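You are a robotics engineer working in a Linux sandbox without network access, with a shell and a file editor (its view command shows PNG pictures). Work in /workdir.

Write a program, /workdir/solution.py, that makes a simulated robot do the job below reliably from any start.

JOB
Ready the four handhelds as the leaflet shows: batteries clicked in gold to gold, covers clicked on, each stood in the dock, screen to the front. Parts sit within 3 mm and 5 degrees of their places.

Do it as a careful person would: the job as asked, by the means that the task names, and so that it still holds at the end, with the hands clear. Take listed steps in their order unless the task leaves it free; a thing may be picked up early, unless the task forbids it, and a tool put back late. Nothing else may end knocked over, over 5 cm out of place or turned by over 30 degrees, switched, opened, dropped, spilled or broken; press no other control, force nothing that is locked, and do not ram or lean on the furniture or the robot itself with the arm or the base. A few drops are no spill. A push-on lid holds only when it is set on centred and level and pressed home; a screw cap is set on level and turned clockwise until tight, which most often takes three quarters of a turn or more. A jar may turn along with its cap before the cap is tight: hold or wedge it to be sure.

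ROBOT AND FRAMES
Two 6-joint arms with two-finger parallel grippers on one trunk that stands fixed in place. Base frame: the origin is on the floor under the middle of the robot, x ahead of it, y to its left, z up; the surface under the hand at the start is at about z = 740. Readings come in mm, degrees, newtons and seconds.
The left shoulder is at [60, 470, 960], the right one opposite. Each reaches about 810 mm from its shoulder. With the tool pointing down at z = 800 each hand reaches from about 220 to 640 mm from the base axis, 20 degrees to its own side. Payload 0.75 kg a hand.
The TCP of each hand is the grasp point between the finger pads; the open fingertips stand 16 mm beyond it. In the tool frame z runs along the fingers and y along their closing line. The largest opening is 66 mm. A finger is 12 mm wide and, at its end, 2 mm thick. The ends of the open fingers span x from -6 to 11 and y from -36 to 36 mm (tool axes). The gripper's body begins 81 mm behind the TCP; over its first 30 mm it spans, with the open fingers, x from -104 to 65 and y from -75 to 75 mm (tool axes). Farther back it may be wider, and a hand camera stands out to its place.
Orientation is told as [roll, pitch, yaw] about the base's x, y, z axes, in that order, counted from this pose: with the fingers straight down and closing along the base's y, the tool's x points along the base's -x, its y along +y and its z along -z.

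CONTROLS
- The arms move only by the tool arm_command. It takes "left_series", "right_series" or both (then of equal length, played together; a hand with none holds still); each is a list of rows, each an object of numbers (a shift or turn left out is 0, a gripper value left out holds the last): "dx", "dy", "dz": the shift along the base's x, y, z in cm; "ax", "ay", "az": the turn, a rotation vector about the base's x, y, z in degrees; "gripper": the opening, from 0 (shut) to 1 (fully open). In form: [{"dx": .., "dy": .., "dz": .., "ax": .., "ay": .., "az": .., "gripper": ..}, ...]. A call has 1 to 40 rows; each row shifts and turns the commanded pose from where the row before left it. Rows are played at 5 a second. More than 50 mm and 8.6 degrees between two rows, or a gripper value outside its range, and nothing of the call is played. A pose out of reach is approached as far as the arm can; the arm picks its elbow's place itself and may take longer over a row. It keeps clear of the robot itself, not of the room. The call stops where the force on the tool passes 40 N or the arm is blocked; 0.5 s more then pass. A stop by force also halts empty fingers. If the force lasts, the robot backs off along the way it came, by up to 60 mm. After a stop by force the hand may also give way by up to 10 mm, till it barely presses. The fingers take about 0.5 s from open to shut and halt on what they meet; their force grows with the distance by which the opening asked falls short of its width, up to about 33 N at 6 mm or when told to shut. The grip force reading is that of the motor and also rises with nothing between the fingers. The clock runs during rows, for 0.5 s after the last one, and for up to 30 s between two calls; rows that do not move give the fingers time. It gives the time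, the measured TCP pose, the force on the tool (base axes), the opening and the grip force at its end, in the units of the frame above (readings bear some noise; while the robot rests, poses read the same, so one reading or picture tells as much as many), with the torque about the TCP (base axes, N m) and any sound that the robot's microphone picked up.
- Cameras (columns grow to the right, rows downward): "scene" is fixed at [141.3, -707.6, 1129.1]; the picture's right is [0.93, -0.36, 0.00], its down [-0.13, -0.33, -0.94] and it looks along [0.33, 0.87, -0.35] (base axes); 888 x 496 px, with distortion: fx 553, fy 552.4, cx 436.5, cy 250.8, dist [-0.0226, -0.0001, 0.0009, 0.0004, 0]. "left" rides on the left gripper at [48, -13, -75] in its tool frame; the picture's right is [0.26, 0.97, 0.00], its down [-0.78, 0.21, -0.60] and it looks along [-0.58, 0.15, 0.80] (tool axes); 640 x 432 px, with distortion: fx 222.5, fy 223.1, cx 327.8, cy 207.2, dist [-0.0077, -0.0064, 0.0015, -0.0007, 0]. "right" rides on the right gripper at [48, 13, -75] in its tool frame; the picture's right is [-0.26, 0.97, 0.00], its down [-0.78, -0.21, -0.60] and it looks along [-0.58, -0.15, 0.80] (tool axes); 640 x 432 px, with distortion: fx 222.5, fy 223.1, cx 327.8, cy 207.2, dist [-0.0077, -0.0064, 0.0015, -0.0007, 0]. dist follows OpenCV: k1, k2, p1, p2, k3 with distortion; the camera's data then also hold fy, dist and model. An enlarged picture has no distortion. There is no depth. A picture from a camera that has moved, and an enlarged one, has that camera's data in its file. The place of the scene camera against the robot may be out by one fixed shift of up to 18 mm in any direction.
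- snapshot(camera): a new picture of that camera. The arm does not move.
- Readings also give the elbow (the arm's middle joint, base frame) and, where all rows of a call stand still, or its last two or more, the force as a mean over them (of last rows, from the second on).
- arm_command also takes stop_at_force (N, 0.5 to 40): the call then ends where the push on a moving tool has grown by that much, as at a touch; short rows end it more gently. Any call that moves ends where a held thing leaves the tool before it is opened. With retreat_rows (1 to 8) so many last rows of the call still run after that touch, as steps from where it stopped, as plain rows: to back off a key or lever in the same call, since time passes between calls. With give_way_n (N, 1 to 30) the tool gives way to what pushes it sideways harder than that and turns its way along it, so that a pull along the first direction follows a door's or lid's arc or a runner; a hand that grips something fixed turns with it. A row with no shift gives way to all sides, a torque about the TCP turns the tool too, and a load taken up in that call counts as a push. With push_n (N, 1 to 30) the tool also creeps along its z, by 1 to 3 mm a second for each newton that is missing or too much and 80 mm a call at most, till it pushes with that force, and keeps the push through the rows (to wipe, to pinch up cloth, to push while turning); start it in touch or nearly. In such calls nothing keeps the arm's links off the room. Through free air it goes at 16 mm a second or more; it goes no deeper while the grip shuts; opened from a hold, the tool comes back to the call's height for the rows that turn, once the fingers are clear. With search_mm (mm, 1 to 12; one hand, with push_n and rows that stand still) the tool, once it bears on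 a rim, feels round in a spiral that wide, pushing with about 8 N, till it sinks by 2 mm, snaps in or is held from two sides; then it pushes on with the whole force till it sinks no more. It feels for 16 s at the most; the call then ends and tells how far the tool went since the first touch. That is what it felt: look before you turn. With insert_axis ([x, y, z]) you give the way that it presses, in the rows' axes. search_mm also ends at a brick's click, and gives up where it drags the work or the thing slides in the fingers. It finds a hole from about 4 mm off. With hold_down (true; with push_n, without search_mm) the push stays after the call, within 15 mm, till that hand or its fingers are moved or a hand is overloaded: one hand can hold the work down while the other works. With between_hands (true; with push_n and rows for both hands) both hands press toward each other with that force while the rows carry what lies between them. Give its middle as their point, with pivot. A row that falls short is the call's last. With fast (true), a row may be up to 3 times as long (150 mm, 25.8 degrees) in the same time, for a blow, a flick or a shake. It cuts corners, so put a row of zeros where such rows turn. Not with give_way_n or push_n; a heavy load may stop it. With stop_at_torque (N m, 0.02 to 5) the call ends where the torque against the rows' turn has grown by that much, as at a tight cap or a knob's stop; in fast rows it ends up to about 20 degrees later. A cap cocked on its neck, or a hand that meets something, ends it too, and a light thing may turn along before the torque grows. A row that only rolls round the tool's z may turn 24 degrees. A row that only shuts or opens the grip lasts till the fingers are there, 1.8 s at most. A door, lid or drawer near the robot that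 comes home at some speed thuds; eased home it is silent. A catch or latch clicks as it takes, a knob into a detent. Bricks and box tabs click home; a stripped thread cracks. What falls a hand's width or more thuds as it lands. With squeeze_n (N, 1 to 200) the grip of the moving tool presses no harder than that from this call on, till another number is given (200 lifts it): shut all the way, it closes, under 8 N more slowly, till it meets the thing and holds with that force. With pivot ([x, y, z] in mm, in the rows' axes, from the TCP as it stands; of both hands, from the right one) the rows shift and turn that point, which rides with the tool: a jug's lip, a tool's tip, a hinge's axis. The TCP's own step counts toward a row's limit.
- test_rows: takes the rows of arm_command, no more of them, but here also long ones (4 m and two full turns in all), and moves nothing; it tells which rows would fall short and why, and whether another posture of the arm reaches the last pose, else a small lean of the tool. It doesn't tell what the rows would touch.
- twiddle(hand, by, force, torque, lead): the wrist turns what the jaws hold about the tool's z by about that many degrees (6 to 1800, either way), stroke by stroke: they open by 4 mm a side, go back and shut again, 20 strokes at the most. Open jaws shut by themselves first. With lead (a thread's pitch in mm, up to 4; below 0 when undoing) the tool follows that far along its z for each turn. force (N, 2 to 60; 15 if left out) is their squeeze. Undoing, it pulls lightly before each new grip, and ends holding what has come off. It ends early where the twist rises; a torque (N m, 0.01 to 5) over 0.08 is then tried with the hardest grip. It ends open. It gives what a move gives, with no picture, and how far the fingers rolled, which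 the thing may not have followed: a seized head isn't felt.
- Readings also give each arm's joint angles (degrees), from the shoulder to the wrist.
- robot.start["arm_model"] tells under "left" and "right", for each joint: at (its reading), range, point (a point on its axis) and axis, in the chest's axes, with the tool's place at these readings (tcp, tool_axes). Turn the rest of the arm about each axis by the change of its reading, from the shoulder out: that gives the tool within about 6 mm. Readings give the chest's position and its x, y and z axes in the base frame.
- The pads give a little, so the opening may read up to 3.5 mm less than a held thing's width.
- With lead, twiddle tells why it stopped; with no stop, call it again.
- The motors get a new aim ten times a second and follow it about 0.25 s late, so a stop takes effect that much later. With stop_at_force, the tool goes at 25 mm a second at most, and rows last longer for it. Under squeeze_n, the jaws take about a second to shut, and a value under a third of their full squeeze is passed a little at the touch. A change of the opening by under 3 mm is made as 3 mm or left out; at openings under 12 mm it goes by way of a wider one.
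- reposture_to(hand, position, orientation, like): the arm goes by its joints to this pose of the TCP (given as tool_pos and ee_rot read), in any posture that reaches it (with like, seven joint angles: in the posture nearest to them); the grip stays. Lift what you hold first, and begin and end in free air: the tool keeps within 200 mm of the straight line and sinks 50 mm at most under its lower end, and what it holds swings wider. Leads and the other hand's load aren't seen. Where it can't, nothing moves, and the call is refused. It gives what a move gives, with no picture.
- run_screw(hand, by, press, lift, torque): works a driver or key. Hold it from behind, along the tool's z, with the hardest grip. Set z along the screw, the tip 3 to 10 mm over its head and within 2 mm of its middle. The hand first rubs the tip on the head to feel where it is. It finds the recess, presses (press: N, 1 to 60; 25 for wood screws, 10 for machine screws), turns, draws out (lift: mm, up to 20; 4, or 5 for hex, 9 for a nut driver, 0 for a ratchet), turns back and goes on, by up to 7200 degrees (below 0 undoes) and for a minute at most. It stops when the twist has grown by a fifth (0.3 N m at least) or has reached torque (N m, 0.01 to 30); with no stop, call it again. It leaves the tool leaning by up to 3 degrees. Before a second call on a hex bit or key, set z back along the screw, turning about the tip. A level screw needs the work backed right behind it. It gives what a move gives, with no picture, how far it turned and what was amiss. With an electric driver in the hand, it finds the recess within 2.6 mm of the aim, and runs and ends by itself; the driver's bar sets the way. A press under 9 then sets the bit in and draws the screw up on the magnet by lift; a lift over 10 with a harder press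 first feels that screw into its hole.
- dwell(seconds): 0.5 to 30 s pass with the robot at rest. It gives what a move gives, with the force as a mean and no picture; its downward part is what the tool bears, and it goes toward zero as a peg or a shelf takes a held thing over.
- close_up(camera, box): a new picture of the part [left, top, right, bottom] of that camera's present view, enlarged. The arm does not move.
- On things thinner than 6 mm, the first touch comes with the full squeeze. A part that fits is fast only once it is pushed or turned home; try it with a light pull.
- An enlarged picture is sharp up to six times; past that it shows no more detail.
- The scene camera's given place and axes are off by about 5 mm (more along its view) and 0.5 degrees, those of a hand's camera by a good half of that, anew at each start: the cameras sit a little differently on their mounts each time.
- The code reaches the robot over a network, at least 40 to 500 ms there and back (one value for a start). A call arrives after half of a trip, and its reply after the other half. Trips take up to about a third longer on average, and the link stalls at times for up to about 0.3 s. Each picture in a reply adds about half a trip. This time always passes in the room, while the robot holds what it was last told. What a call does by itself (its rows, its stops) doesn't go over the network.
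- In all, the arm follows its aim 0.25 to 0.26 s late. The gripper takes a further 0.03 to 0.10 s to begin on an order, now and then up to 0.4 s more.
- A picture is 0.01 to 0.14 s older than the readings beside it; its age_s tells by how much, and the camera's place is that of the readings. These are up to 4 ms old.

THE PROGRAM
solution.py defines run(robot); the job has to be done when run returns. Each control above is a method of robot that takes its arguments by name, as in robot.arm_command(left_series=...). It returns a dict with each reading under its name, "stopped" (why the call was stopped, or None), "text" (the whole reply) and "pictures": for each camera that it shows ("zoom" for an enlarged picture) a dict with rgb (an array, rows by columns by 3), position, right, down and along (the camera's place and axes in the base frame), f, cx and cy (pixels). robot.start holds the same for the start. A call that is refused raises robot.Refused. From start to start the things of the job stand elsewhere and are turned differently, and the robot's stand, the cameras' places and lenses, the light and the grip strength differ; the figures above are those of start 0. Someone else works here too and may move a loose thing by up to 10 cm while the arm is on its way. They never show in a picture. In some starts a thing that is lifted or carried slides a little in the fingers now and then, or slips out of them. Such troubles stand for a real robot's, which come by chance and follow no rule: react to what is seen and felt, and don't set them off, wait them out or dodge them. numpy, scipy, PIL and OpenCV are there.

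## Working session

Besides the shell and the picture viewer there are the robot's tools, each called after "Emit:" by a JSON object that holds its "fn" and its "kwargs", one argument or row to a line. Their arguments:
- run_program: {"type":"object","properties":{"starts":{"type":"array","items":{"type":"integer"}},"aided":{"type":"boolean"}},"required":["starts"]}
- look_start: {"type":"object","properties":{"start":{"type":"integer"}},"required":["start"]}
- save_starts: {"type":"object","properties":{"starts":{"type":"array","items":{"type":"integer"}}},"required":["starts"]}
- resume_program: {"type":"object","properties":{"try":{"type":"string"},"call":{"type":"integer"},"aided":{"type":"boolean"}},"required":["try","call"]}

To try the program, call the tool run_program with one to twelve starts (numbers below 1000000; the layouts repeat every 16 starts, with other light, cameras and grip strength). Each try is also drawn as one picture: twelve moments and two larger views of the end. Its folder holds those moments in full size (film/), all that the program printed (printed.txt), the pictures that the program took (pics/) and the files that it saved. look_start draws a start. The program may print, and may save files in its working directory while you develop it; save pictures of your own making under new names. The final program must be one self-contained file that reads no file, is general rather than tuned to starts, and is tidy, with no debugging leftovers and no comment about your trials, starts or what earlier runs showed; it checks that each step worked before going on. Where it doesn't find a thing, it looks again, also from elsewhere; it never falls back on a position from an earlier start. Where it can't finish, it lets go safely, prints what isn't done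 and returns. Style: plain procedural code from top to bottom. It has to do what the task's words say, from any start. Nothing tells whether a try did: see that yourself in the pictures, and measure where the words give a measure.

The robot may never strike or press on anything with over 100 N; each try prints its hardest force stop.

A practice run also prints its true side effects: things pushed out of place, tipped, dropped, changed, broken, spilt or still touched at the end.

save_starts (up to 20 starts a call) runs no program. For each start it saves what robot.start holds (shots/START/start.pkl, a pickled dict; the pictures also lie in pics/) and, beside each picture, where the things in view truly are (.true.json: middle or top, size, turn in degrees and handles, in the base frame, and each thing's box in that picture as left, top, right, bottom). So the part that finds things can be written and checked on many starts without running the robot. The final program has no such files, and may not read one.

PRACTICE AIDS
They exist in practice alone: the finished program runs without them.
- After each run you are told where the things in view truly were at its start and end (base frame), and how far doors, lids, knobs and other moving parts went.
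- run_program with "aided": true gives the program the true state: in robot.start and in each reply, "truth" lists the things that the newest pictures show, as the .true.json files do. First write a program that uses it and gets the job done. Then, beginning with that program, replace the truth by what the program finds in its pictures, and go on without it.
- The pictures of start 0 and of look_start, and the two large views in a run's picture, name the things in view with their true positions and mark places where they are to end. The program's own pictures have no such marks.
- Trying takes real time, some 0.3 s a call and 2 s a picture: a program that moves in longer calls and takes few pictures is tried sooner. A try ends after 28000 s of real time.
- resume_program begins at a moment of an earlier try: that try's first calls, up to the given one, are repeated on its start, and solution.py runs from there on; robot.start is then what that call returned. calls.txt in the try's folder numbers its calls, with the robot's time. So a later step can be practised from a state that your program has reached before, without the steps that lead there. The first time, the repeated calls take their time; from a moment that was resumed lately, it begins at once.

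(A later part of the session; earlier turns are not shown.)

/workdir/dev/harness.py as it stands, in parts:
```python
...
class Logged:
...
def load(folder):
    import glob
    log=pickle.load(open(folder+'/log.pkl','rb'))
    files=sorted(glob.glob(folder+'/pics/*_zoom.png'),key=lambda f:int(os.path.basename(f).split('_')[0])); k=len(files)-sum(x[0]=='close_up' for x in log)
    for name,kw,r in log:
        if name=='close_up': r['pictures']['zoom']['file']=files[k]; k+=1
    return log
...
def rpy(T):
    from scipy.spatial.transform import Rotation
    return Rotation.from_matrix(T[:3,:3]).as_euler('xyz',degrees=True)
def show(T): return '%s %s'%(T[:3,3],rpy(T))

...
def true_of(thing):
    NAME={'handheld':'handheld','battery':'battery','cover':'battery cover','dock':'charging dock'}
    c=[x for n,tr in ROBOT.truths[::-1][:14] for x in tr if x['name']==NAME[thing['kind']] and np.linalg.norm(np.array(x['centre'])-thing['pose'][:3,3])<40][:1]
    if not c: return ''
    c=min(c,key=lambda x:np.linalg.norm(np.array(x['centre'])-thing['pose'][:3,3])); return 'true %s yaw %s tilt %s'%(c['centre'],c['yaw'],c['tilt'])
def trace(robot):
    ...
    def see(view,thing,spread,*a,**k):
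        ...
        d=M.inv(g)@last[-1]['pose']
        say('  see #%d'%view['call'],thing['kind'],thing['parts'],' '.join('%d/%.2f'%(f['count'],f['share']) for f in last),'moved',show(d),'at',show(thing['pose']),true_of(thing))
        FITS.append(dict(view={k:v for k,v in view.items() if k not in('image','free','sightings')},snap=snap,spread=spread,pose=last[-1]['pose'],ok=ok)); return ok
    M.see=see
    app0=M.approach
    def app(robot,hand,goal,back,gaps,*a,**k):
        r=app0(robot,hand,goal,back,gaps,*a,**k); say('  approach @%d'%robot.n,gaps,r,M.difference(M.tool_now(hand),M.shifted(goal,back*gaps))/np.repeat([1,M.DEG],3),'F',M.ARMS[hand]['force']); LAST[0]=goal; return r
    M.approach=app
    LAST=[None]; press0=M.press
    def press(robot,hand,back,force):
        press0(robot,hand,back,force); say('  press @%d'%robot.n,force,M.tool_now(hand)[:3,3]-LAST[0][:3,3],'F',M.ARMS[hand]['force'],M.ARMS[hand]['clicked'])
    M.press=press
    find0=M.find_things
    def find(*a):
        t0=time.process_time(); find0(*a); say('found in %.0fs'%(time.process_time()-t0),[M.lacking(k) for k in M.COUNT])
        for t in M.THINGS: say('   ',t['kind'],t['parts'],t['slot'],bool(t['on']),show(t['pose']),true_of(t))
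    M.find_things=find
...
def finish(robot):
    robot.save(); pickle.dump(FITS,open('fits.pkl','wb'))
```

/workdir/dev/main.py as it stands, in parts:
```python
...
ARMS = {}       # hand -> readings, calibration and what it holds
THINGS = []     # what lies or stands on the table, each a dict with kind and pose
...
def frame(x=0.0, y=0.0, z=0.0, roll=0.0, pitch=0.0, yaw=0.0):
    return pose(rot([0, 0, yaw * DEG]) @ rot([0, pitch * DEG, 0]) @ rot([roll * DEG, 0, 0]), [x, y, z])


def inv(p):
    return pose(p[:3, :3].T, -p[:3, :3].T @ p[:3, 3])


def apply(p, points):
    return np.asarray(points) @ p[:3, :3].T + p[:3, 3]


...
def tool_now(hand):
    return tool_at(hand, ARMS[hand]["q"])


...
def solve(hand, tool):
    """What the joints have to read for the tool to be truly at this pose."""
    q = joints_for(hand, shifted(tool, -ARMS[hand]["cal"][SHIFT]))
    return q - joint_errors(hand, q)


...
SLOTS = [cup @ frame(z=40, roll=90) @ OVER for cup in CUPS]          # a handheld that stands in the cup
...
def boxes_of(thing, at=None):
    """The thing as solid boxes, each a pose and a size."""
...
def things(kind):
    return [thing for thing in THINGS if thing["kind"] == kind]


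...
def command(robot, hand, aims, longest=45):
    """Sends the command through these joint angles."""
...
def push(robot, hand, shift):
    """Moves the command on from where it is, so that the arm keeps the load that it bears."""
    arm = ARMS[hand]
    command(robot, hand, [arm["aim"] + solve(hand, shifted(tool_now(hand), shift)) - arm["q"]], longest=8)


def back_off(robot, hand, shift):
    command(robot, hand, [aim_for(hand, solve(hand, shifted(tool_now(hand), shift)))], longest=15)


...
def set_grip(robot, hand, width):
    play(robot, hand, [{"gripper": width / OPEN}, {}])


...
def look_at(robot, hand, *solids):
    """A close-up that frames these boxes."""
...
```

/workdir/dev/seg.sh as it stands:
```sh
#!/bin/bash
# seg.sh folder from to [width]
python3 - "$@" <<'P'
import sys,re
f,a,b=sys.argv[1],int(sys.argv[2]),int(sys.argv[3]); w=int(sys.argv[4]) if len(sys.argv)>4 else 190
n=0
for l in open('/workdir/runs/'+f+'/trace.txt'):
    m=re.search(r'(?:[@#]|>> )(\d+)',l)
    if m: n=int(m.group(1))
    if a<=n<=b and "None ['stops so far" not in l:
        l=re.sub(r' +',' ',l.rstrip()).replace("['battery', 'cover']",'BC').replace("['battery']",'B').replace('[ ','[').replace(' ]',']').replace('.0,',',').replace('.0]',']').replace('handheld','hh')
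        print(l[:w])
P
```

Emit:
{"fn": "run_program", "kwargs": {
  "starts": [1,3,6,11,14,15],
  "aided": true
}}

```text
start 1: the program ran to its end; ended at 1066 s after 846 calls; force stops 0; side effects: none; picture: runs/028_start1/film.png
truly, at the start (base frame, mm): charging dock middle [492.0, -13.0, 771.0], turned -98.0 degrees; handheld middle [283.0, 168.0, 750.0], turned -82.0 degrees; handheld middle [268.0, 69.0, 750.0], turned -97.0 degrees; handheld middle [267.0, -26.0, 750.0], turned -99.0 degrees; handheld middle [310.0, -139.0, 750.0], turned -91.0 degrees; battery middle [468.0, 310.0, 747.0], turned -147.0 degrees; battery cover middle [229.0, -252.0, 746.0], turned -73.0 degrees; battery middle [244.0, 254.0, 747.0], turned 115.0 degrees; battery cover middle [252.0, -338.0, 746.0], turned -74.0 degrees; battery middle [284.0, 331.0, 747.0], turned 124.0 degrees; battery cover middle [348.0, -226.0, 746.0], turned -89.0 degrees; battery middle [274.0, 429.0, 747.0], turned -49.0 degrees; battery cover middle [487.0, -328.0, 746.0], turned 40.0 degrees; leaflet middle [731.0, 87.0, 873.0], turned -78.0 degrees
truly, at the end (base frame, mm): charging dock middle [492.0, -13.0, 771.0], turned -98.0 degrees; handheld middle [489.0, -146.0, 838.0], turned 82.0 degrees; handheld middle [501.0, -60.0, 838.0], turned 82.0 degrees; handheld middle [513.0, 29.0, 838.0], turned 82.0 degrees; handheld middle [524.0, 115.0, 838.0], turned 82.0 degrees; battery middle [526.0, 27.0, 841.0], turned 82.0 degrees; battery cover middle [506.0, -149.0, 840.0], turned -98.0 degrees; battery middle [502.0, -148.0, 841.0], turned 82.0 degrees; battery middle [537.0, 113.0, 841.0], turned 82.0 degrees; battery cover middle [541.0, 113.0,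 840.0], turned -98.0 degrees; battery middle [514.0, -61.0, 841.0], turned 82.0 degrees; battery cover middle [518.0, -62.0, 840.0], turned 82.0 degrees
docked 4 calls 846 mishaps ['519:the handheld does not stand properly in the dock.', '615:the handheld does not stand properly in the dock.', '716:the handheld does not stand properly in the dock.', '813:the handheld does not stand properly in the dock.']

start 3: the program ran to its end; ended at 1650 s after 1152 calls; force stops 0; side effects: none; picture: runs/028_start3/film.png
truly, at the start (base frame, mm): charging dock middle [534.0, -3.0, 771.0], turned -93.0 degrees; handheld middle [306.0, 141.0, 750.0], turned -61.0 degrees; handheld middle [339.0, 21.0, 750.0], turned -96.0 degrees; handheld middle [322.0, -69.0, 750.0], turned -87.0 degrees; handheld middle [354.0, -158.0, 750.0], turned 87.0 degrees; battery middle [283.0, 270.0, 747.0], turned 81.0 degrees; battery cover middle [269.0, -293.0, 746.0], turned 106.0 degrees; battery middle [345.0, 492.0, 747.0], turned -159.0 degrees; battery cover middle [340.0, -395.0, 746.0], turned -75.0 degrees; battery middle [559.0, 463.0, 747.0], turned 93.0 degrees; battery cover middle [522.0, -251.0, 746.0], turned -77.0 degrees; battery middle [429.0, 273.0, 747.0], turned 137.0 degrees; battery cover middle [431.0, -325.0, 746.0], turned -84.0 degrees
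truly, at the end (base frame, mm): charging dock middle [534.0, -3.0, 771.0], turned -93.0 degrees; handheld middle [541.0, -137.0, 838.0], turned 87.0 degrees; handheld middle [340.0, 19.0, 750.0], turned -96.0 degrees; handheld middle [317.0, -80.0, 750.0], turned -90.0 degrees; handheld middle [557.0, 128.0, 838.0], turned 87.0 degrees; battery middle [570.0, 127.0, 841.0], turned 87.0 degrees; battery cover middle [346.0, 19.0, 766.0], turned -96.0 degrees; battery middle [323.0, -80.0, 762.0], turned -90.0 degrees; battery cover middle [559.0, -138.0, 840.0], turned -93.0 degrees; battery middle [346.0, 19.0, 762.0], turned -96.0 degrees; battery cover middle [323.0, -80.0, 766.0], turned 90.0 degrees; battery middle [555.0, -138.0, 841.0], turned 87.0 degrees; battery cover middle [575.0, 127.0, 840.0], turned -93.0 degrees
docked 1 calls 1152 mishaps ['53:the left hand was stopped: stopped in row 15 (left hand): the held thing left the tool; the commanded pose is now the measured one.', '497:the battery does not go into its seat.', '862:the handheld does not stand properly in the dock.', '991:the handheld does not stand properly in the dock.', '1023:no battery can be brought to a handheld.', '1055:no battery can be brought to a handheld.', '1119:no battery can be brought to a handheld.', '1151:no battery can be brought to a handheld.']

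start 6: the program ran to its end; ended at 1089 s after 906 calls; force stops 0; side effects: none; picture: runs/028_start6/film.png
truly, at the start (base frame, mm): charging dock middle [544.0, 43.0, 771.0], turned -103.0 degrees; handheld middle [329.0, 202.0, 750.0], turned -112.0 degrees; handheld middle [305.0, 56.0, 750.0], turned -89.0 degrees; handheld middle [348.0, -35.0, 750.0], turned -91.0 degrees; handheld middle [346.0, -112.0, 750.0], turned -91.0 degrees; battery middle [256.0, 326.0, 747.0], turned 13.0 degrees; battery cover middle [283.0, -225.0, 746.0], turned 94.0 degrees; battery middle [421.0, 497.0, 747.0], turned -75.0 degrees; battery cover middle [312.0, -324.0, 746.0], turned -75.0 degrees; battery middle [633.0, 302.0, 747.0], turned 84.0 degrees; battery cover middle [377.0, -218.0, 746.0], turned -94.0 degrees; battery middle [369.0, 329.0, 747.0], turned -180.0 degrees; battery cover middle [478.0, -209.0, 746.0], turned -56.0 degrees
truly, at the end (base frame, mm): charging dock middle [544.0, 43.0, 771.0], turned -103.0 degrees; handheld middle [529.0, -89.0, 838.0], turned 77.0 degrees; handheld middle [549.0, -3.0, 838.0], turned 77.0 degrees; handheld middle [569.0, 83.0, 838.0], turned 77.0 degrees; handheld middle [589.0, 168.0, 838.0], turned 77.0 degrees; battery middle [582.0, 80.0, 841.0], turned 77.0 degrees; battery cover middle [566.0, -7.0, 840.0], turned 77.0 degrees; battery middle [542.0, -92.0, 841.0], turned 77.0 degrees; battery cover middle [546.0, -93.0, 840.0], turned 77.0 degrees; battery middle [602.0, 165.0, 841.0], turned 77.0 degrees; battery cover middle [606.0, 164.0, 840.0], turned -103.0 degrees; battery middle [562.0, -6.0, 841.0], turned 77.0 degrees; battery cover middle [586.0, 79.0, 840.0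], turned -103.0 degrees
docked 4 calls 906 mishaps ['579:the handheld does not stand properly in the dock.', '679:the handheld does not stand properly in the dock.', '776:the handheld does not stand properly in the dock.', '873:the handheld does not stand properly in the dock.']

start 11: the program ran to its end; ended at 1406 s after 1008 calls; force stops 0; side effects: none; picture: runs/028_start11/film.png
truly, at the start (base frame, mm): charging dock middle [539.0, 2.0, 771.0], turned -103.0 degrees; handheld middle [337.0, 159.0, 750.0], turned -91.0 degrees; handheld middle [326.0, 79.0, 750.0], turned -89.0 degrees; handheld middle [305.0, -32.0, 750.0], turned -82.0 degrees; handheld middle [352.0, -118.0, 750.0], turned -90.0 degrees; battery middle [387.0, 519.0, 747.0], turned -71.0 degrees; battery cover middle [307.0, -229.0, 746.0], turned -83.0 degrees; battery middle [359.0, 377.0, 747.0], turned -90.0 degrees; battery cover middle [279.0, -359.0, 746.0], turned -98.0 degrees; battery middle [487.0, 345.0, 747.0], turned 139.0 degrees; battery cover middle [455.0, -252.0, 746.0], turned -78.0 degrees; battery middle [456.0, 261.0, 747.0], turned 25.0 degrees; battery cover middle [371.0, -343.0, 746.0], turned 39.0 degrees
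truly, at the end (base frame, mm): charging dock middle [539.0, 2.0, 771.0], turned -103.0 degrees; handheld middle [525.0, -130.0, 838.0], turned 77.0 degrees; handheld middle [544.0, -44.0, 838.0], turned 77.0 degrees; handheld middle [563.0, 41.0, 838.0], turned 77.0 degrees; handheld middle [582.0, 127.0, 838.0], turned 77.0 degrees; battery middle [557.0, -47.0, 841.0], turned 77.0 degrees; battery cover middle [561.0, -48.0, 840.0], turned -103.0 degrees; battery middle [595.0, 124.0, 841.0], turned 77.0 degrees; battery cover middle [599.0, 123.0, 840.0], turned -103.0 degrees; battery middle [576.0, 38.0, 841.0], turned 77.0 degrees; battery cover middle [580.0, 37.0, 840.0], turned -102.0 degrees; battery middle [538.0, -133.0, 841.0], turned 77.0 degrees; battery cover middle [542.0, -134.0, 840.0], turned 77.0 degrees
docked 4 calls 1008 mishaps ['519:the handheld is not where it was.', '630:the handheld does not stand properly in the dock.', '727:the handheld does not stand properly in the dock.', '823:the handheld does not stand properly in the dock.', '874:the left hand was stopped: stopped in row 3 (left hand): the held thing left the tool; the commanded pose is now the measured one.', '975:the handheld does not stand properly in the dock.']

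start 14: the program ran to its end; ended at 1356 s after 987 calls; force stops 0; side effects: none; picture: runs/028_start14/film.png
truly, at the start (base frame, mm): charging dock middle [485.0, 69.0, 771.0], turned -91.0 degrees; handheld middle [321.0, 301.0, 750.0], turned -121.0 degrees; handheld middle [302.0, 140.0, 750.0], turned -104.0 degrees; handheld middle [335.0, 12.0, 750.0], turned -95.0 degrees; handheld middle [321.0, -67.0, 750.0], turned -90.0 degrees; battery middle [364.0, 463.0, 747.0], turned -118.0 degrees; battery cover middle [250.0, -160.0, 746.0], turned 49.0 degrees; battery middle [280.0, 476.0, 747.0], turned 24.0 degrees; battery cover middle [395.0, -367.0, 746.0], turned -90.0 degrees; battery middle [591.0, 326.0, 747.0], turned 162.0 degrees; battery cover middle [474.0, -249.0, 746.0], turned -80.0 degrees; battery middle [483.0, 387.0, 747.0], turned 16.0 degrees; battery cover middle [372.0, -279.0, 746.0], turned -93.0 degrees; leaflet middle [699.0, 21.0, 873.0], turned -97.0 degrees
truly, at the end (base frame, mm): charging dock middle [485.0, 69.0, 771.0], turned -91.0 degrees; handheld middle [498.0, -64.0, 838.0], turned 89.0 degrees; handheld middle [499.0, 25.0, 838.0], turned 89.0 degrees; handheld middle [500.0, 113.0, 838.0], turned 89.0 degrees; handheld middle [502.0, 201.0, 838.0], turned 89.0 degrees; battery middle [511.0, -64.0, 841.0], turned 89.0 degrees; battery cover middle [518.0, 112.0, 840.0], turned 89.0 degrees; battery middle [515.0, 200.0, 841.0], turned 89.0 degrees; battery cover middle [517.0, 25.0, 840.0], turned -91.0 degrees; battery middle [514.0, 113.0, 841.0], turned 89.0 degrees; battery cover middle [519.0, 200.0, 840.0], turned -91.0 degrees; battery middle [512.0, 25.0, 841.0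], turned 89.0 degrees; battery cover middle [515.0, -64.0, 840.0], turned -91.0 degrees
docked 4 calls 987 mishaps ['206:the cover is not where it was.', '582:the handheld does not stand properly in the dock.', '680:the handheld does not stand properly in the dock.', '732:the handheld is not where it was.', '850:the handheld does not stand properly in the dock.', '954:the handheld does not stand properly in the dock.']

start 15: the program ran to its end; ended at 1113 s after 913 calls; force stops 0; side effects: none; picture: runs/028_start15/film.png
truly, at the start (base frame, mm): charging dock middle [490.0, -78.0, 771.0], turned -86.0 degrees; handheld middle [331.0, 121.0, 750.0], turned -98.0 degrees; handheld middle [311.0, 27.0, 750.0], turned -92.0 degrees; handheld middle [299.0, -62.0, 750.0], turned -82.0 degrees; handheld middle [262.0, -178.0, 750.0], turned -87.0 degrees; battery middle [475.0, 175.0, 747.0], turned -43.0 degrees; battery cover middle [261.0, -278.0, 746.0], turned -99.0 degrees; battery middle [303.0, 390.0, 747.0], turned 138.0 degrees; battery cover middle [231.0, -397.0, 746.0], turned 130.0 degrees; battery middle [299.0, 277.0, 747.0], turned 14.0 degrees; battery cover middle [358.0, -311.0, 746.0], turned 118.0 degrees; battery middle [622.0, 292.0, 747.0], turned -178.0 degrees; battery cover middle [478.0, -402.0, 746.0], turned -79.0 degrees; leaflet middle [709.0, -68.0, 873.0], turned -88.0 degrees
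truly, at the end (base frame, mm): charging dock middle [490.0, -78.0, 771.0], turned -86.0 degrees; handheld middle [508.0, -120.0, 838.0], turned 94.0 degrees; handheld middle [515.0, -209.0, 838.0], turned 94.0 degrees; handheld middle [495.0, 55.0, 838.0], turned 94.0 degrees; handheld middle [502.0, -33.0, 838.0], turned 94.0 degrees; battery middle [528.0, -208.0, 841.0], turned 94.0 degrees; battery middle [515.0, -32.0, 841.0], turned 94.0 degrees; battery middle [521.0, -119.0, 841.0], turned 94.0 degrees; battery cover middle [519.0, -32.0, 840.0], turned 94.0 degrees; battery middle [508.0, 56.0, 841.0], turned 94.0 degrees; battery cover middle [532.0, -207.0, 840.0], turned -86.0 degrees
docked 4 calls 913 mishaps ['116:the battery is not where it was.', '595:the handheld does not stand properly in the dock.', '687:the handheld does not stand properly in the dock.', '782:the handheld does not stand properly in the dock.', '880:the handheld does not stand properly in the dock.']
```

```bash
cd /workdir; dev/seg.sh 028_start1 480 520; grep -A0 -E "stands" runs/028_start{1,6,11}/trace.txt | cut -c1-120 | head -30
```

```text
 see #484 hh BC 275/0.86 moved [0.1 0.4 -0.4] [0. -0.8 0.] at [328.7 1.8 910.7] [73.5 -0.7 -0.7] true [324, -1, 912] yaw 0.0 tilt 74
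dock @484 t=566 left
 see #487 hh BC 263/0.82 moved [0.9 -1.2 0.1] [-0.2 0.6 0.1] at [537.3 120.4 908.1] [100.4 0.5 83.8] true [534, 118, 911] yaw 84.0 tilt 101
 see #487 dock [] 125/0.82 moved [-2.7 -3. -1.9] [0.4 -0.3 -0.3] at [493.8 -10.4 747.1] [0.4 -0.3 -97.9] true [492, -13, 771] yaw -98.0 tilt 0
 approach @493 46 True [0.8 0.4 -0.6 0.4 0. -0.2] F [-1. -0.3 1.1]
 see #494 hh BC 262/0.82 moved [1.1 -0.7 -0.9] [0.3 -0.1 0.] at [531.7 120. 880.] [99.5 -0.1 81.9] true [528, 117, 883] yaw 82.0 tilt 100
 see #494 dock [] 133/0.88 moved [0. -0.3 -0.] [0.1 0. -0.1] at [493.6 -10.4 747.] [0.4 -0.3 -98.] true [492, -13, 771] yaw -98.0 tilt 0
 approach @514 2 True [0.5 -0.3 1.2 -0.2 -0.3 -0.1] F [11.5 -7.9 9.2]
 press @514 6 [0.9 -0.4 3.2] F [11.5 -7.9 9.2] False
 see #515 hh BC 234/0.91 moved [1. -0.6 -0.7] [0.4 0. -0.1] at [522.5 119.9 838.9] [99.1 0.5 82.] true [519, 117, 842] yaw 82.0 tilt 99
 see #515 dock [] 125/0.86 moved [-0.2 0.1 -1.1] [-0. 0.2 0.] at [493.7 -10.2 746.] [0.4 -0.1 -97.9] true [492, -13, 771] yaw -98.0 tilt 0
 stands True [0.6 3.3 -1.7] [-2.5 -0.1 -0.4]
 see #519 dock [] 146/0.86 moved [0.5 -0.2 1.2] [0.2 -0.2 -0.1] at [493.5 -10.6 747.1] [0.6 -0.3 -98.] true [492, -13, 771] yaw -98.0 tilt 0
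 see #519 hh BC 232/0.84 moved [-1. 0.8 4.8] [1.6 0.6 0.] at [528.1 117.4 835.2] [103.2 -0.1 82.7] true [524, 115, 838] yaw 82.0 tilt 105
 stands False [-0.9 0.2 5.2] [1.8 0.8 0.2]
Looking the table over again: the hh does not stand properly in the dock.
withdraw @519 t=605
survey @520 t=611
found in 3s [0, 0, 0, 0]
 dock [] None False [497.4 -13.2 749.] [0. 0. -97.5] true [492, -13, 771] yaw -98.0 tilt 0
 hh BC None False [273.6 68. 750.] [0. 0. -97.2] true [269, 67, 750] yaw -97.0 tilt 0
 hh BC None False [284.9 171.7 750.] [0. 0. -82.5] true [280, 171, 750] yaw -82.0 tilt 0
 hh BC None False [271.7 -26.9 750.] [0. 0. -98.4] true [267, -27, 750] yaw -99.0 tilt 0
 hh BC 0 False [531.2 118. 838.4] [102.8 -2.3 81.2] true [524, 115, 838] yaw 82.0 tilt 105
runs/028_start1/trace.txt:  stands True [ 0.6  3.3 -1.7] [-2.5 -0.1 -0.4]
--
runs/028_start1/trace.txt:  stands False [-0.9  0.2  5.2] [1.8 0.8 0.2]
--
runs/028_start1/trace.txt:  stands True [-0.6  0.3 -0.1] [-1.5  0.2  0.6]
--
runs/028_start1/trace.txt:  stands False [-0.   0.1  5.2] [2.7 0.1 0.1]
--
runs/028_start1/trace.txt:  stands True [ 0.6  0.4 -1.2] [-2.4  0.2 -0.3]
--
runs/028_start1/trace.txt:  stands False [-0.  -1.1  5.5] [2.9 0.5 0.2]
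--
runs/028_start1/trace.txt:  stands True [-0.2  0.1 -0.4] [-1.9  0.3 -0.1]
--
runs/028_start1/trace.txt:  stands False [-0.6  0.4  4.7] [ 3.   0.2 -0. ]
--
runs/028_start6/trace.txt:  stands True [ 0.6  2.7 -2. ] [-2.3 -0.4 -0.5]
--
runs/028_start6/trace.txt:  stands False [-0.6  0.6  4.9] [3.  0.4 0.2]
--
runs/028_start6/trace.txt:  stands True [ 0.9  2.6 -1.6] [-2.2 -0.5 -0.9]
--
runs/028_start6/trace.txt:  stands False [0.3 0.4 4.9] [3.  0.4 0. ]
--
runs/028_start6/trace.txt:  stands True [-0.1 -0.2 -0.5] [-1.7  0.4  0. ]
--
runs/028_start6/trace.txt:  stands False [-0.3  0.1  5. ] [ 2.6 -0.   0.1]
--
runs/028_start6/trace.txt:  stands True [ 0.   0.3 -0.9] [-1.8 -0.2  0.1]
--
```

```bash
cd /workdir/dev; python3 v1.py 028_start1 519 615 716 813
```

```text
(no output)
```

View /workdir/dev/v.png

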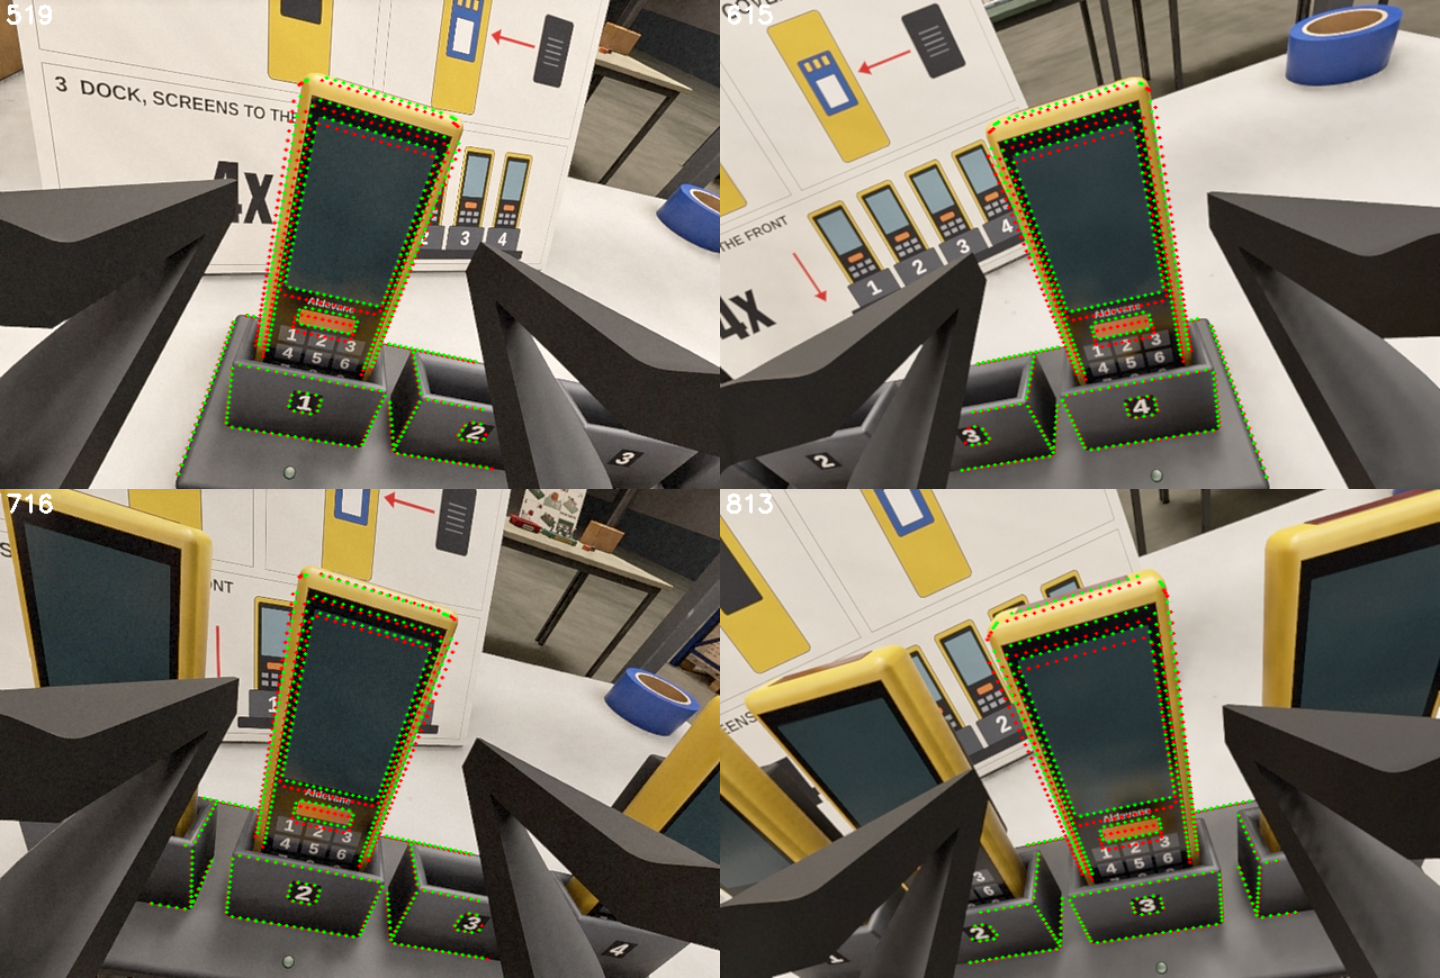

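View /workdir/runs/028_start1/film.png

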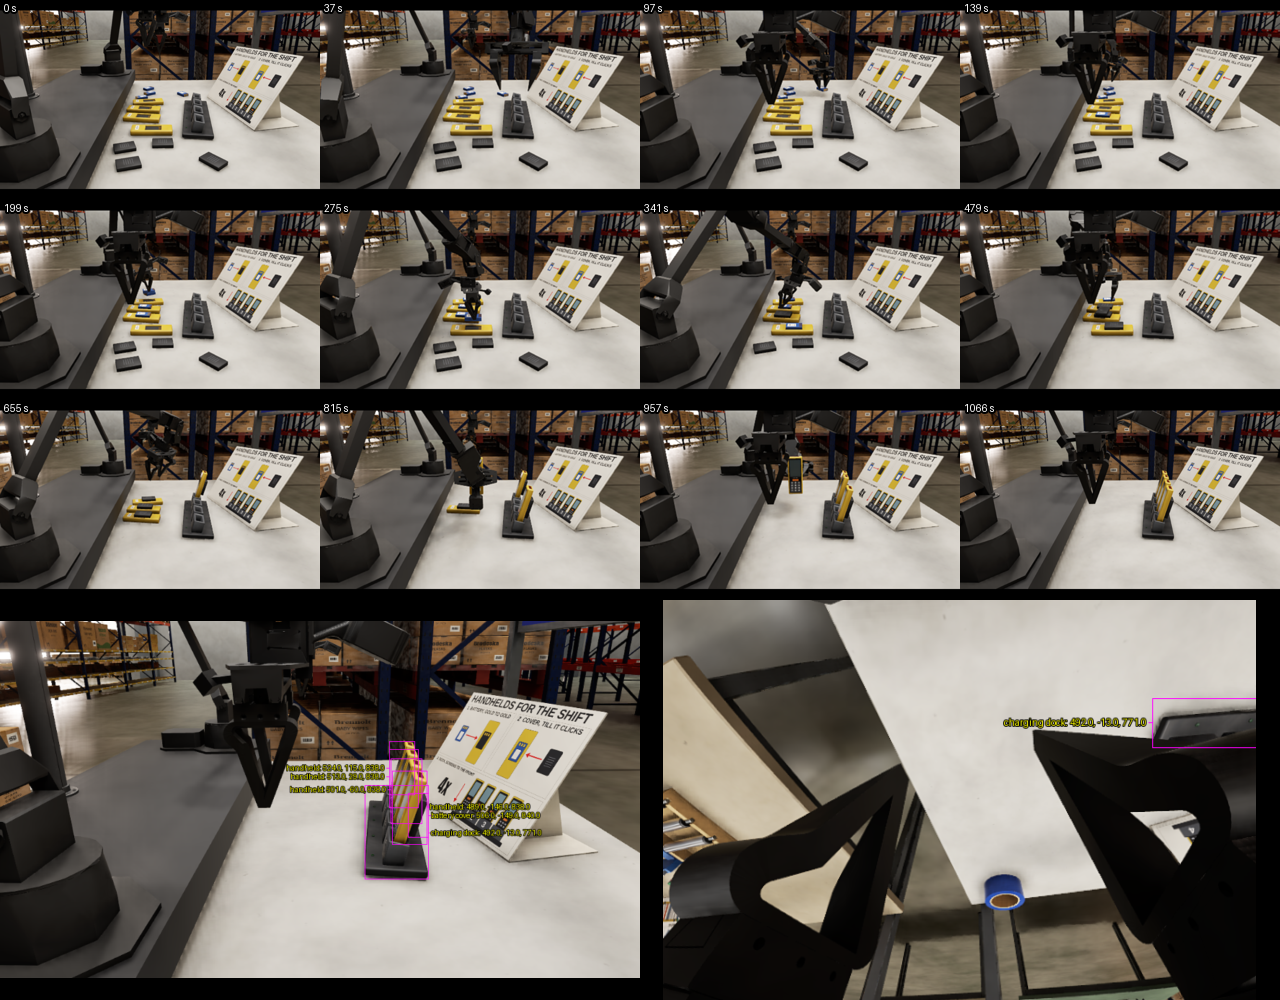

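```bash
cd /workdir; cat >> dev/harness.py <<'E'
def restore_fit(robot,folder,call):
    F=[f for f in pickle.load(open('/workdir/runs/%s/fits.pkl'%folder,'rb')) if f['view']['call']==call][-1]
    A,T,thing=F['snap']; M.ARMS.update(A); M.THINGS[:]=T; thing['pose']=F['pose']; robot.n=call
    if 'left_tool_pos' not in robot.last: robot.last=dict(robot.last,time=0)
E
cat > solution.py <<'E'
import sys; sys.path.insert(0,'/workdir/dev')
from harness import *
import harness as H, builtins
def run(robot):
    robot=Logged(robot); trace(robot); restore_fit(robot,'028_start1',611)
    hand=[h for h in M.ARMS if M.ARMS[h]['held']][0]; arm=M.ARMS[hand]; hh=arm['held']; base=M.things('dock')[0]; slot=3
    def state(tag):
        view=M.look_at(robot,hand,M.boxes_of(hh)[0],M.boxes_of(base)[1+slot]); M.see(view,base,M.STANDING); M.see(view,hh,M.NEARLY*2)
        builtins.print(tag,show(M.inv(base['pose']@M.SLOTS[slot])@hh['pose']),H.true_of(hh),arm['force'])
    try:
        up=(base['pose']@M.SLOTS[slot])[:3,1]
        state('start')
        M.press(robot,hand,up,30); state('pressed 30'); builtins.print(arm['clicked'])
        M.back_off(robot,hand,np.zeros(3)); state('eased')
        arm['held']=None
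        M.set_grip(robot,hand,66); state('open')
        robot.dwell(seconds=10); state('10 s')
        M.back_off(robot,hand,-M.tool_now(hand)[:3,2]*45); state('back')
    except Exception: builtins.print(traceback.format_exc())
    finish(robot)
E
dev/seg.sh 028_start1 605 616 150
```

```text
 approach @607 2 True [0.9 -0.6 -0.6 0.4 0.2 -0.2] F [1.5 0.9 1.1]
 press @610 6 [1. -0.7 -0.7] F [-1.3 -3.7 7.] False
 see #611 hh BC 206/0.82 moved [-0.4 0.4 -0.4] [1. 0.3 -0.] at [488.5 -145.6 838.4] [100.1 -0.8 82.6] true [484, -147, 839] yaw 82.0 tilt 100
 see #611 dock [] 126/0.89 moved [0.2 -0.4 -0.8] [0.1 -0.2 -0.] at [494.3 -12.4 748.8] [0.4 0.1 -97.5] true [492, -13, 771] yaw -98.0 tilt 0
 stands True [-0.6 0.3 -0.1] [-1.5 0.2 0.6]
 see #615 dock [] 148/0.90 moved [-0.4 0.1 0.3] [0. -0.1 0.] at [494.5 -12.1 749.1] [0.4 0.1 -97.5] true [492, -13, 771] yaw -98.0 tilt 0
 see #615 hh BC 236/0.86 moved [0.4 0.6 5.2] [2.6 0.2 -0.] at [493.8 -145.2 837.6] [104.2 -0.1 82.6] true [489, -146, 838] yaw 82.0 tilt 105
 stands False [-0. 0.1 5.2] [2.7 0.1 0.1]
Looking the table over again: the hh does not stand properly in the dock.
withdraw @615 t=739
survey @616 t=745
found in 2s [0, 0, 0, 0]
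 dock [] None False [497.1 -13. 749.] [0. 0. -97.5] true [492, -13, 771] yaw -98.0 tilt 0
 hh BC None False [273.6 67.8 750.] [0. 0. -97.2] true [269, 67, 750] yaw -97.0 tilt 0
 hh BC None False [271.4 -26.5 750.] [0. 0. -98.5] true [267, -27, 750] yaw -99.0 tilt 0
 hh BC 3 False [496.8 -146.8 837.1] [102.5 -0. 82.7] true [489, -146, 838] yaw 82.0 tilt 105
 hh BC 0 False [530.6 117.8 838.5] [102.7 -2.4 81.2] true [524, 115, 838] yaw 82.0 tilt 105
```

Emit:
{"fn": "resume_program", "kwargs": {
  "try": "runs/028_start1",
  "call": 611,
  "aided": true
}}

```text
start 1: the program ran to its end; ended at 745 s after 11 calls; force stops 0; side effects: hh unit0 is still touched; picture: runs/029_start1/film.png
truly, at the start (base frame, mm): charging dock middle [492.0, -13.0, 771.0], turned -98.0 degrees; handheld middle [283.0, 168.0, 750.0], turned -82.0 degrees; handheld middle [268.0, 69.0, 750.0], turned -97.0 degrees; handheld middle [267.0, -26.0, 750.0], turned -99.0 degrees; handheld middle [310.0, -139.0, 750.0], turned -91.0 degrees; battery middle [468.0, 310.0, 747.0], turned -147.0 degrees; battery cover middle [229.0, -252.0, 746.0], turned -73.0 degrees; battery middle [244.0, 254.0, 747.0], turned 115.0 degrees; battery cover middle [252.0, -338.0, 746.0], turned -74.0 degrees; battery middle [284.0, 331.0, 747.0], turned 124.0 degrees; battery cover middle [348.0, -226.0, 746.0], turned -89.0 degrees; battery middle [274.0, 429.0, 747.0], turned -49.0 degrees; battery cover middle [487.0, -328.0, 746.0], turned 40.0 degrees; leaflet middle [731.0, 87.0, 873.0], turned -78.0 degrees
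truly, at the end (base frame, mm): charging dock middle [492.0, -13.0, 771.0], turned -98.0 degrees; handheld middle [485.0, -146.0, 839.0], turned 82.0 degrees; handheld middle [269.0, 67.0, 750.0], turned -97.0 degrees; handheld middle [267.0, -27.0, 750.0], turned -99.0 degrees; handheld middle [524.0, 115.0, 838.0], turned 82.0 degrees; battery middle [273.0, -28.0, 762.0], turned -99.0 degrees; battery cover middle [502.0, -148.0, 842.0], turned -98.0 degrees; battery middle [498.0, -148.0, 842.0], turned 82.0 degrees; battery cover middle [273.0, -28.0, 766.0], turned -99.0 degrees; battery middle [537.0, 113.0, 841.0], turned 82.0 degrees; battery cover middle [541.0, 113.0, 840.0], turned -98.0 degrees; battery middle [275.0, 66.0, 762.0], turned -97.0 degrees; battery cover middle [275.0, 66.0, 766.0], turned -97.0 degrees; leaflet middle [731.0, 87.0, 873.0], turned -78.0 degrees
start [-0.6  0.2 -0.3] [-1.5  0.3  0.6] true [484.0, -147.0, 839.0] yaw 82.0 tilt 100 [-1.3 -3.7  7. ]
Traceback (most recent call last):
  File "solution.py", line 13, in run
    M.press(robot,hand,up,30); state('pressed 30'); builtins.print(arm['clicked'])
    ~~~~~~~^^^^^^^^^^^^^^^^^^
  File "/workdir/dev/harness.py", line 75, in press
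    press0(robot,hand,back,force); say('  press @%d'%robot.n,force,M.tool_now(hand)[:3,3]-LAST[0][:3,3],'F',M.ARMS[hand]['force'],M.ARMS[hand]['clicked'])
                                                                                          ~~~~~~~^^^^^^
TypeError: 'NoneType' object is not subscriptable
```

```bash
cd /workdir; sed -i 's/LAST=\[None\]; press0/LAST=[np.eye(4)]; press0/' dev/harness.py
```

```text
(no output)
```

Emit:
{"fn": "resume_program", "kwargs": {
  "try": "runs/028_start1",
  "call": 611,
  "aided": true
}}

```text
start 1: the program ran to its end; ended at 761 s after 20 calls; force stops 0; side effects: none; picture: runs/030_start1/film.png
truly, at the start (base frame, mm): charging dock middle [492.0, -13.0, 771.0], turned -98.0 degrees; handheld middle [283.0, 168.0, 750.0], turned -82.0 degrees; handheld middle [268.0, 69.0, 750.0], turned -97.0 degrees; handheld middle [267.0, -26.0, 750.0], turned -99.0 degrees; handheld middle [310.0, -139.0, 750.0], turned -91.0 degrees; battery middle [468.0, 310.0, 747.0], turned -147.0 degrees; battery cover middle [229.0, -252.0, 746.0], turned -73.0 degrees; battery middle [244.0, 254.0, 747.0], turned 115.0 degrees; battery cover middle [252.0, -338.0, 746.0], turned -74.0 degrees; battery middle [284.0, 331.0, 747.0], turned 124.0 degrees; battery cover middle [348.0, -226.0, 746.0], turned -89.0 degrees; battery middle [274.0, 429.0, 747.0], turned -49.0 degrees; battery cover middle [487.0, -328.0, 746.0], turned 40.0 degrees; leaflet middle [731.0, 87.0, 873.0], turned -78.0 degrees
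truly, at the end (base frame, mm): charging dock middle [492.0, -13.0, 771.0], turned -98.0 degrees; handheld middle [489.0, -147.0, 838.0], turned 82.0 degrees; handheld middle [269.0, 67.0, 750.0], turned -97.0 degrees; handheld middle [267.0, -27.0, 750.0], turned -99.0 degrees; handheld middle [524.0, 115.0, 838.0], turned 82.0 degrees; battery cover middle [506.0, -149.0, 840.0], turned -98.0 degrees; battery cover middle [273.0, -28.0, 766.0], turned -99.0 degrees; battery cover middle [541.0, 113.0, 840.0], turned -98.0 degrees; battery cover middle [275.0, 66.0, 766.0], turned -97.0 degrees; leaflet middle [731.0, 87.0, 873.0], turned -78.0 degrees
start [-0.6  0.2 -0.5] [-1.4  0.3  0.5] true [484.0, -147.0, 839.0] yaw 82.0 tilt 100 [-1.3 -3.7  7. ]
pressed 30 [ 0.1 -0.2  0.4] [-0.6  0.5 -0.1] true [485.0, -146.0, 839.0] yaw 82.0 tilt 101 [ 5.4 -1.4 29.9]
False
eased [-0.2 -0.3  0.8] [-0.2  0.3 -0.1] true [485.0, -146.0, 839.0] yaw 82.0 tilt 101 [-0.3 -1.8 -1.2]
open [-0.3 -2.8  5.6] [ 1.2  1.  -0.2] true [489.0, -147.0, 838.0] yaw 82.0 tilt 105 [ 1.1  1.  -2.5]
10 s [-0.3 -0.   4.5] [ 3.2  0.6 -0.1] true [489.0, -147.0, 838.0] yaw 82.0 tilt 105 [ 1.1  1.  -2.5]
back [-0.5 -0.2  5.1] [ 3.5  0.4 -0. ] true [489.0, -147.0, 838.0] yaw 82.0 tilt 105 [ 3.3  6.6 -5.1]
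```

```bash
cd /workdir; cat > solution.py <<'E'
import sys; sys.path.insert(0,'/workdir/dev')
from harness import *
import harness as H, builtins
def run(robot):
    robot=Logged(robot); trace(robot); restore_fit(robot,'028_start1',611)
    hand=[h for h in M.ARMS if M.ARMS[h]['held']][0]; arm=M.ARMS[hand]; hh=arm['held']; base=M.things('dock')[0]; slot=3
    def state(tag):
        view=M.look_at(robot,hand,M.boxes_of(hh)[0],M.boxes_of(base)[1+slot]); M.see(view,base,M.STANDING); M.see(view,hh,M.NEARLY); M.see(view,hh,M.NEARLY)
        r=M.inv(base['pose']@M.SLOTS[slot])@hh['pose']
        builtins.print(tag,show(r),'foot %.1f'%M.apply(r,[0,-74,0])[2],H.true_of(hh),arm['force'])
    def turn(y,deg):
        P=base['pose']@M.SLOTS[slot]@M.frame(0,y); goal=P@M.frame(roll=deg)@M.inv(P)@M.tool_now(hand)
        M.command(robot,hand,[arm['aim']+M.solve(hand,goal)-arm['q']],longest=3)
    try:
        S=base['pose']@M.SLOTS[slot]; up=S[:3,1]; back=S[:3,2]
        M.push(robot,hand,up*7); state('lifted')
        turn(-40,-4); state('foot back')
        turn(-40,-3); state('foot back')
        M.press(robot,hand,up,8); state('pressed')
        for k in range(8):
            turn(-74,1.0); state('lean')
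            if rpy(M.inv(base['pose']@M.SLOTS[slot])@hh['pose'])[0]>-0.3: break
        M.back_off(robot,hand,np.zeros(3)); state('eased')
        arm['held']=None
        M.set_grip(robot,hand,66); state('open')
        robot.dwell(seconds=30); state('30 s')
    except Exception: builtins.print(traceback.format_exc())
    finish(robot)
E
```

```text
(no output)
```

Emit:
{"fn": "resume_program", "kwargs": {
  "try": "runs/028_start1",
  "call": 611,
  "aided": true
}}

```text
start 1: the program ran to its end; ended at 783 s after 26 calls; force stops 0; side effects: none; picture: runs/031_start1/film.png
truly, at the start (base frame, mm): charging dock middle [492.0, -13.0, 771.0], turned -98.0 degrees; handheld middle [283.0, 168.0, 750.0], turned -82.0 degrees; handheld middle [268.0, 69.0, 750.0], turned -97.0 degrees; handheld middle [267.0, -26.0, 750.0], turned -99.0 degrees; handheld middle [310.0, -139.0, 750.0], turned -91.0 degrees; battery middle [468.0, 310.0, 747.0], turned -147.0 degrees; battery cover middle [229.0, -252.0, 746.0], turned -73.0 degrees; battery middle [244.0, 254.0, 747.0], turned 115.0 degrees; battery cover middle [252.0, -338.0, 746.0], turned -74.0 degrees; battery middle [284.0, 331.0, 747.0], turned 124.0 degrees; battery cover middle [348.0, -226.0, 746.0], turned -89.0 degrees; battery middle [274.0, 429.0, 747.0], turned -49.0 degrees; battery cover middle [487.0, -328.0, 746.0], turned 40.0 degrees; leaflet middle [731.0, 87.0, 873.0], turned -78.0 degrees
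truly, at the end (base frame, mm): charging dock middle [491.0, -13.0, 771.0], turned -98.0 degrees; handheld middle [489.0, -147.0, 838.0], turned 82.0 degrees; handheld middle [269.0, 67.0, 750.0], turned -97.0 degrees; handheld middle [267.0, -27.0, 750.0], turned -99.0 degrees; handheld middle [524.0, 115.0, 838.0], turned 82.0 degrees; battery cover middle [506.0, -149.0, 840.0], turned -98.0 degrees; battery cover middle [273.0, -28.0, 766.0], turned -99.0 degrees; battery cover middle [541.0, 113.0, 840.0], turned -98.0 degrees; battery cover middle [275.0, 66.0, 766.0], turned -97.0 degrees; leaflet middle [731.0, 87.0, 873.0], turned -78.0 degrees
lifted [-0.4  0.1 -0.4] [-1.3  0.2  0.3] foot 1.3 true [484.0, -146.0, 839.0] yaw 82.0 tilt 100 [ 3.6 -0.1  1.5]
foot back [-1.1  0.6 -1.2] [-2.2  0.5  0.9] foot 1.6 true [483.0, -147.0, 840.0] yaw 82.0 tilt 99 [9.  4.4 0.7]
foot back [-1.1  0.6 -1.5] [-2.5  0.7  1. ] foot 1.8 true [481.0, -147.0, 841.0] yaw 82.0 tilt 98 [7.9 1.4 1.9]
pressed [-1.2  0.7 -1.3] [-2.5  0.6  1.1] foot 1.8 true [482.0, -147.0, 841.0] yaw 82.0 tilt 98 [8.4 0.1 7.2]
lean [-1.2  0.6 -1.2] [-2.2  0.7  1.1] foot 1.7 true [483.0, -147.0, 840.0] yaw 82.0 tilt 99 [10.4  3.1  5.8]
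lean [-0.8  0.5 -1.1] [-2.1  0.9  0.7] foot 1.6 true [483.0, -147.0, 840.0] yaw 82.0 tilt 99 [6.1 2.2 4.6]
lean [-0.2  0.2 -0.7] [-1.7  1.   0.2] foot 1.5 true [484.0, -146.0, 839.0] yaw 82.0 tilt 100 [4.1 0.7 6.2]
lean [-0.1  0.1 -0.1] [-1.2  0.9  0.2] foot 1.4 true [484.0, -146.0, 839.0] yaw 82.0 tilt 100 [ 3.4 -1.   6. ]
lean [-0.1 -0.1  1.2] [-0.2  0.8  0.2] foot 1.4 true [486.0, -146.0, 839.0] yaw 82.0 tilt 101 [ 3.1 -0.4  6. ]
eased [-0.2 -0.2  1.3] [-0.1  0.8  0.1] foot 1.4 true [486.0, -146.0, 839.0] yaw 82.0 tilt 101 [ 0.5  1.  -1.8]
open [-0.1  0.2  4.6] [ 2.8  0.4 -0.1] foot 1.1 true [489.0, -147.0, 838.0] yaw 82.0 tilt 105 [ 0.2  0.2 -2.1]
30 s [-0.1 -0.1  4.6] [ 3.3  0.5 -0.1] foot 0.3 true [489.0, -147.0, 838.0] yaw 82.0 tilt 105 [ 0.2  0.2 -2.1]
```

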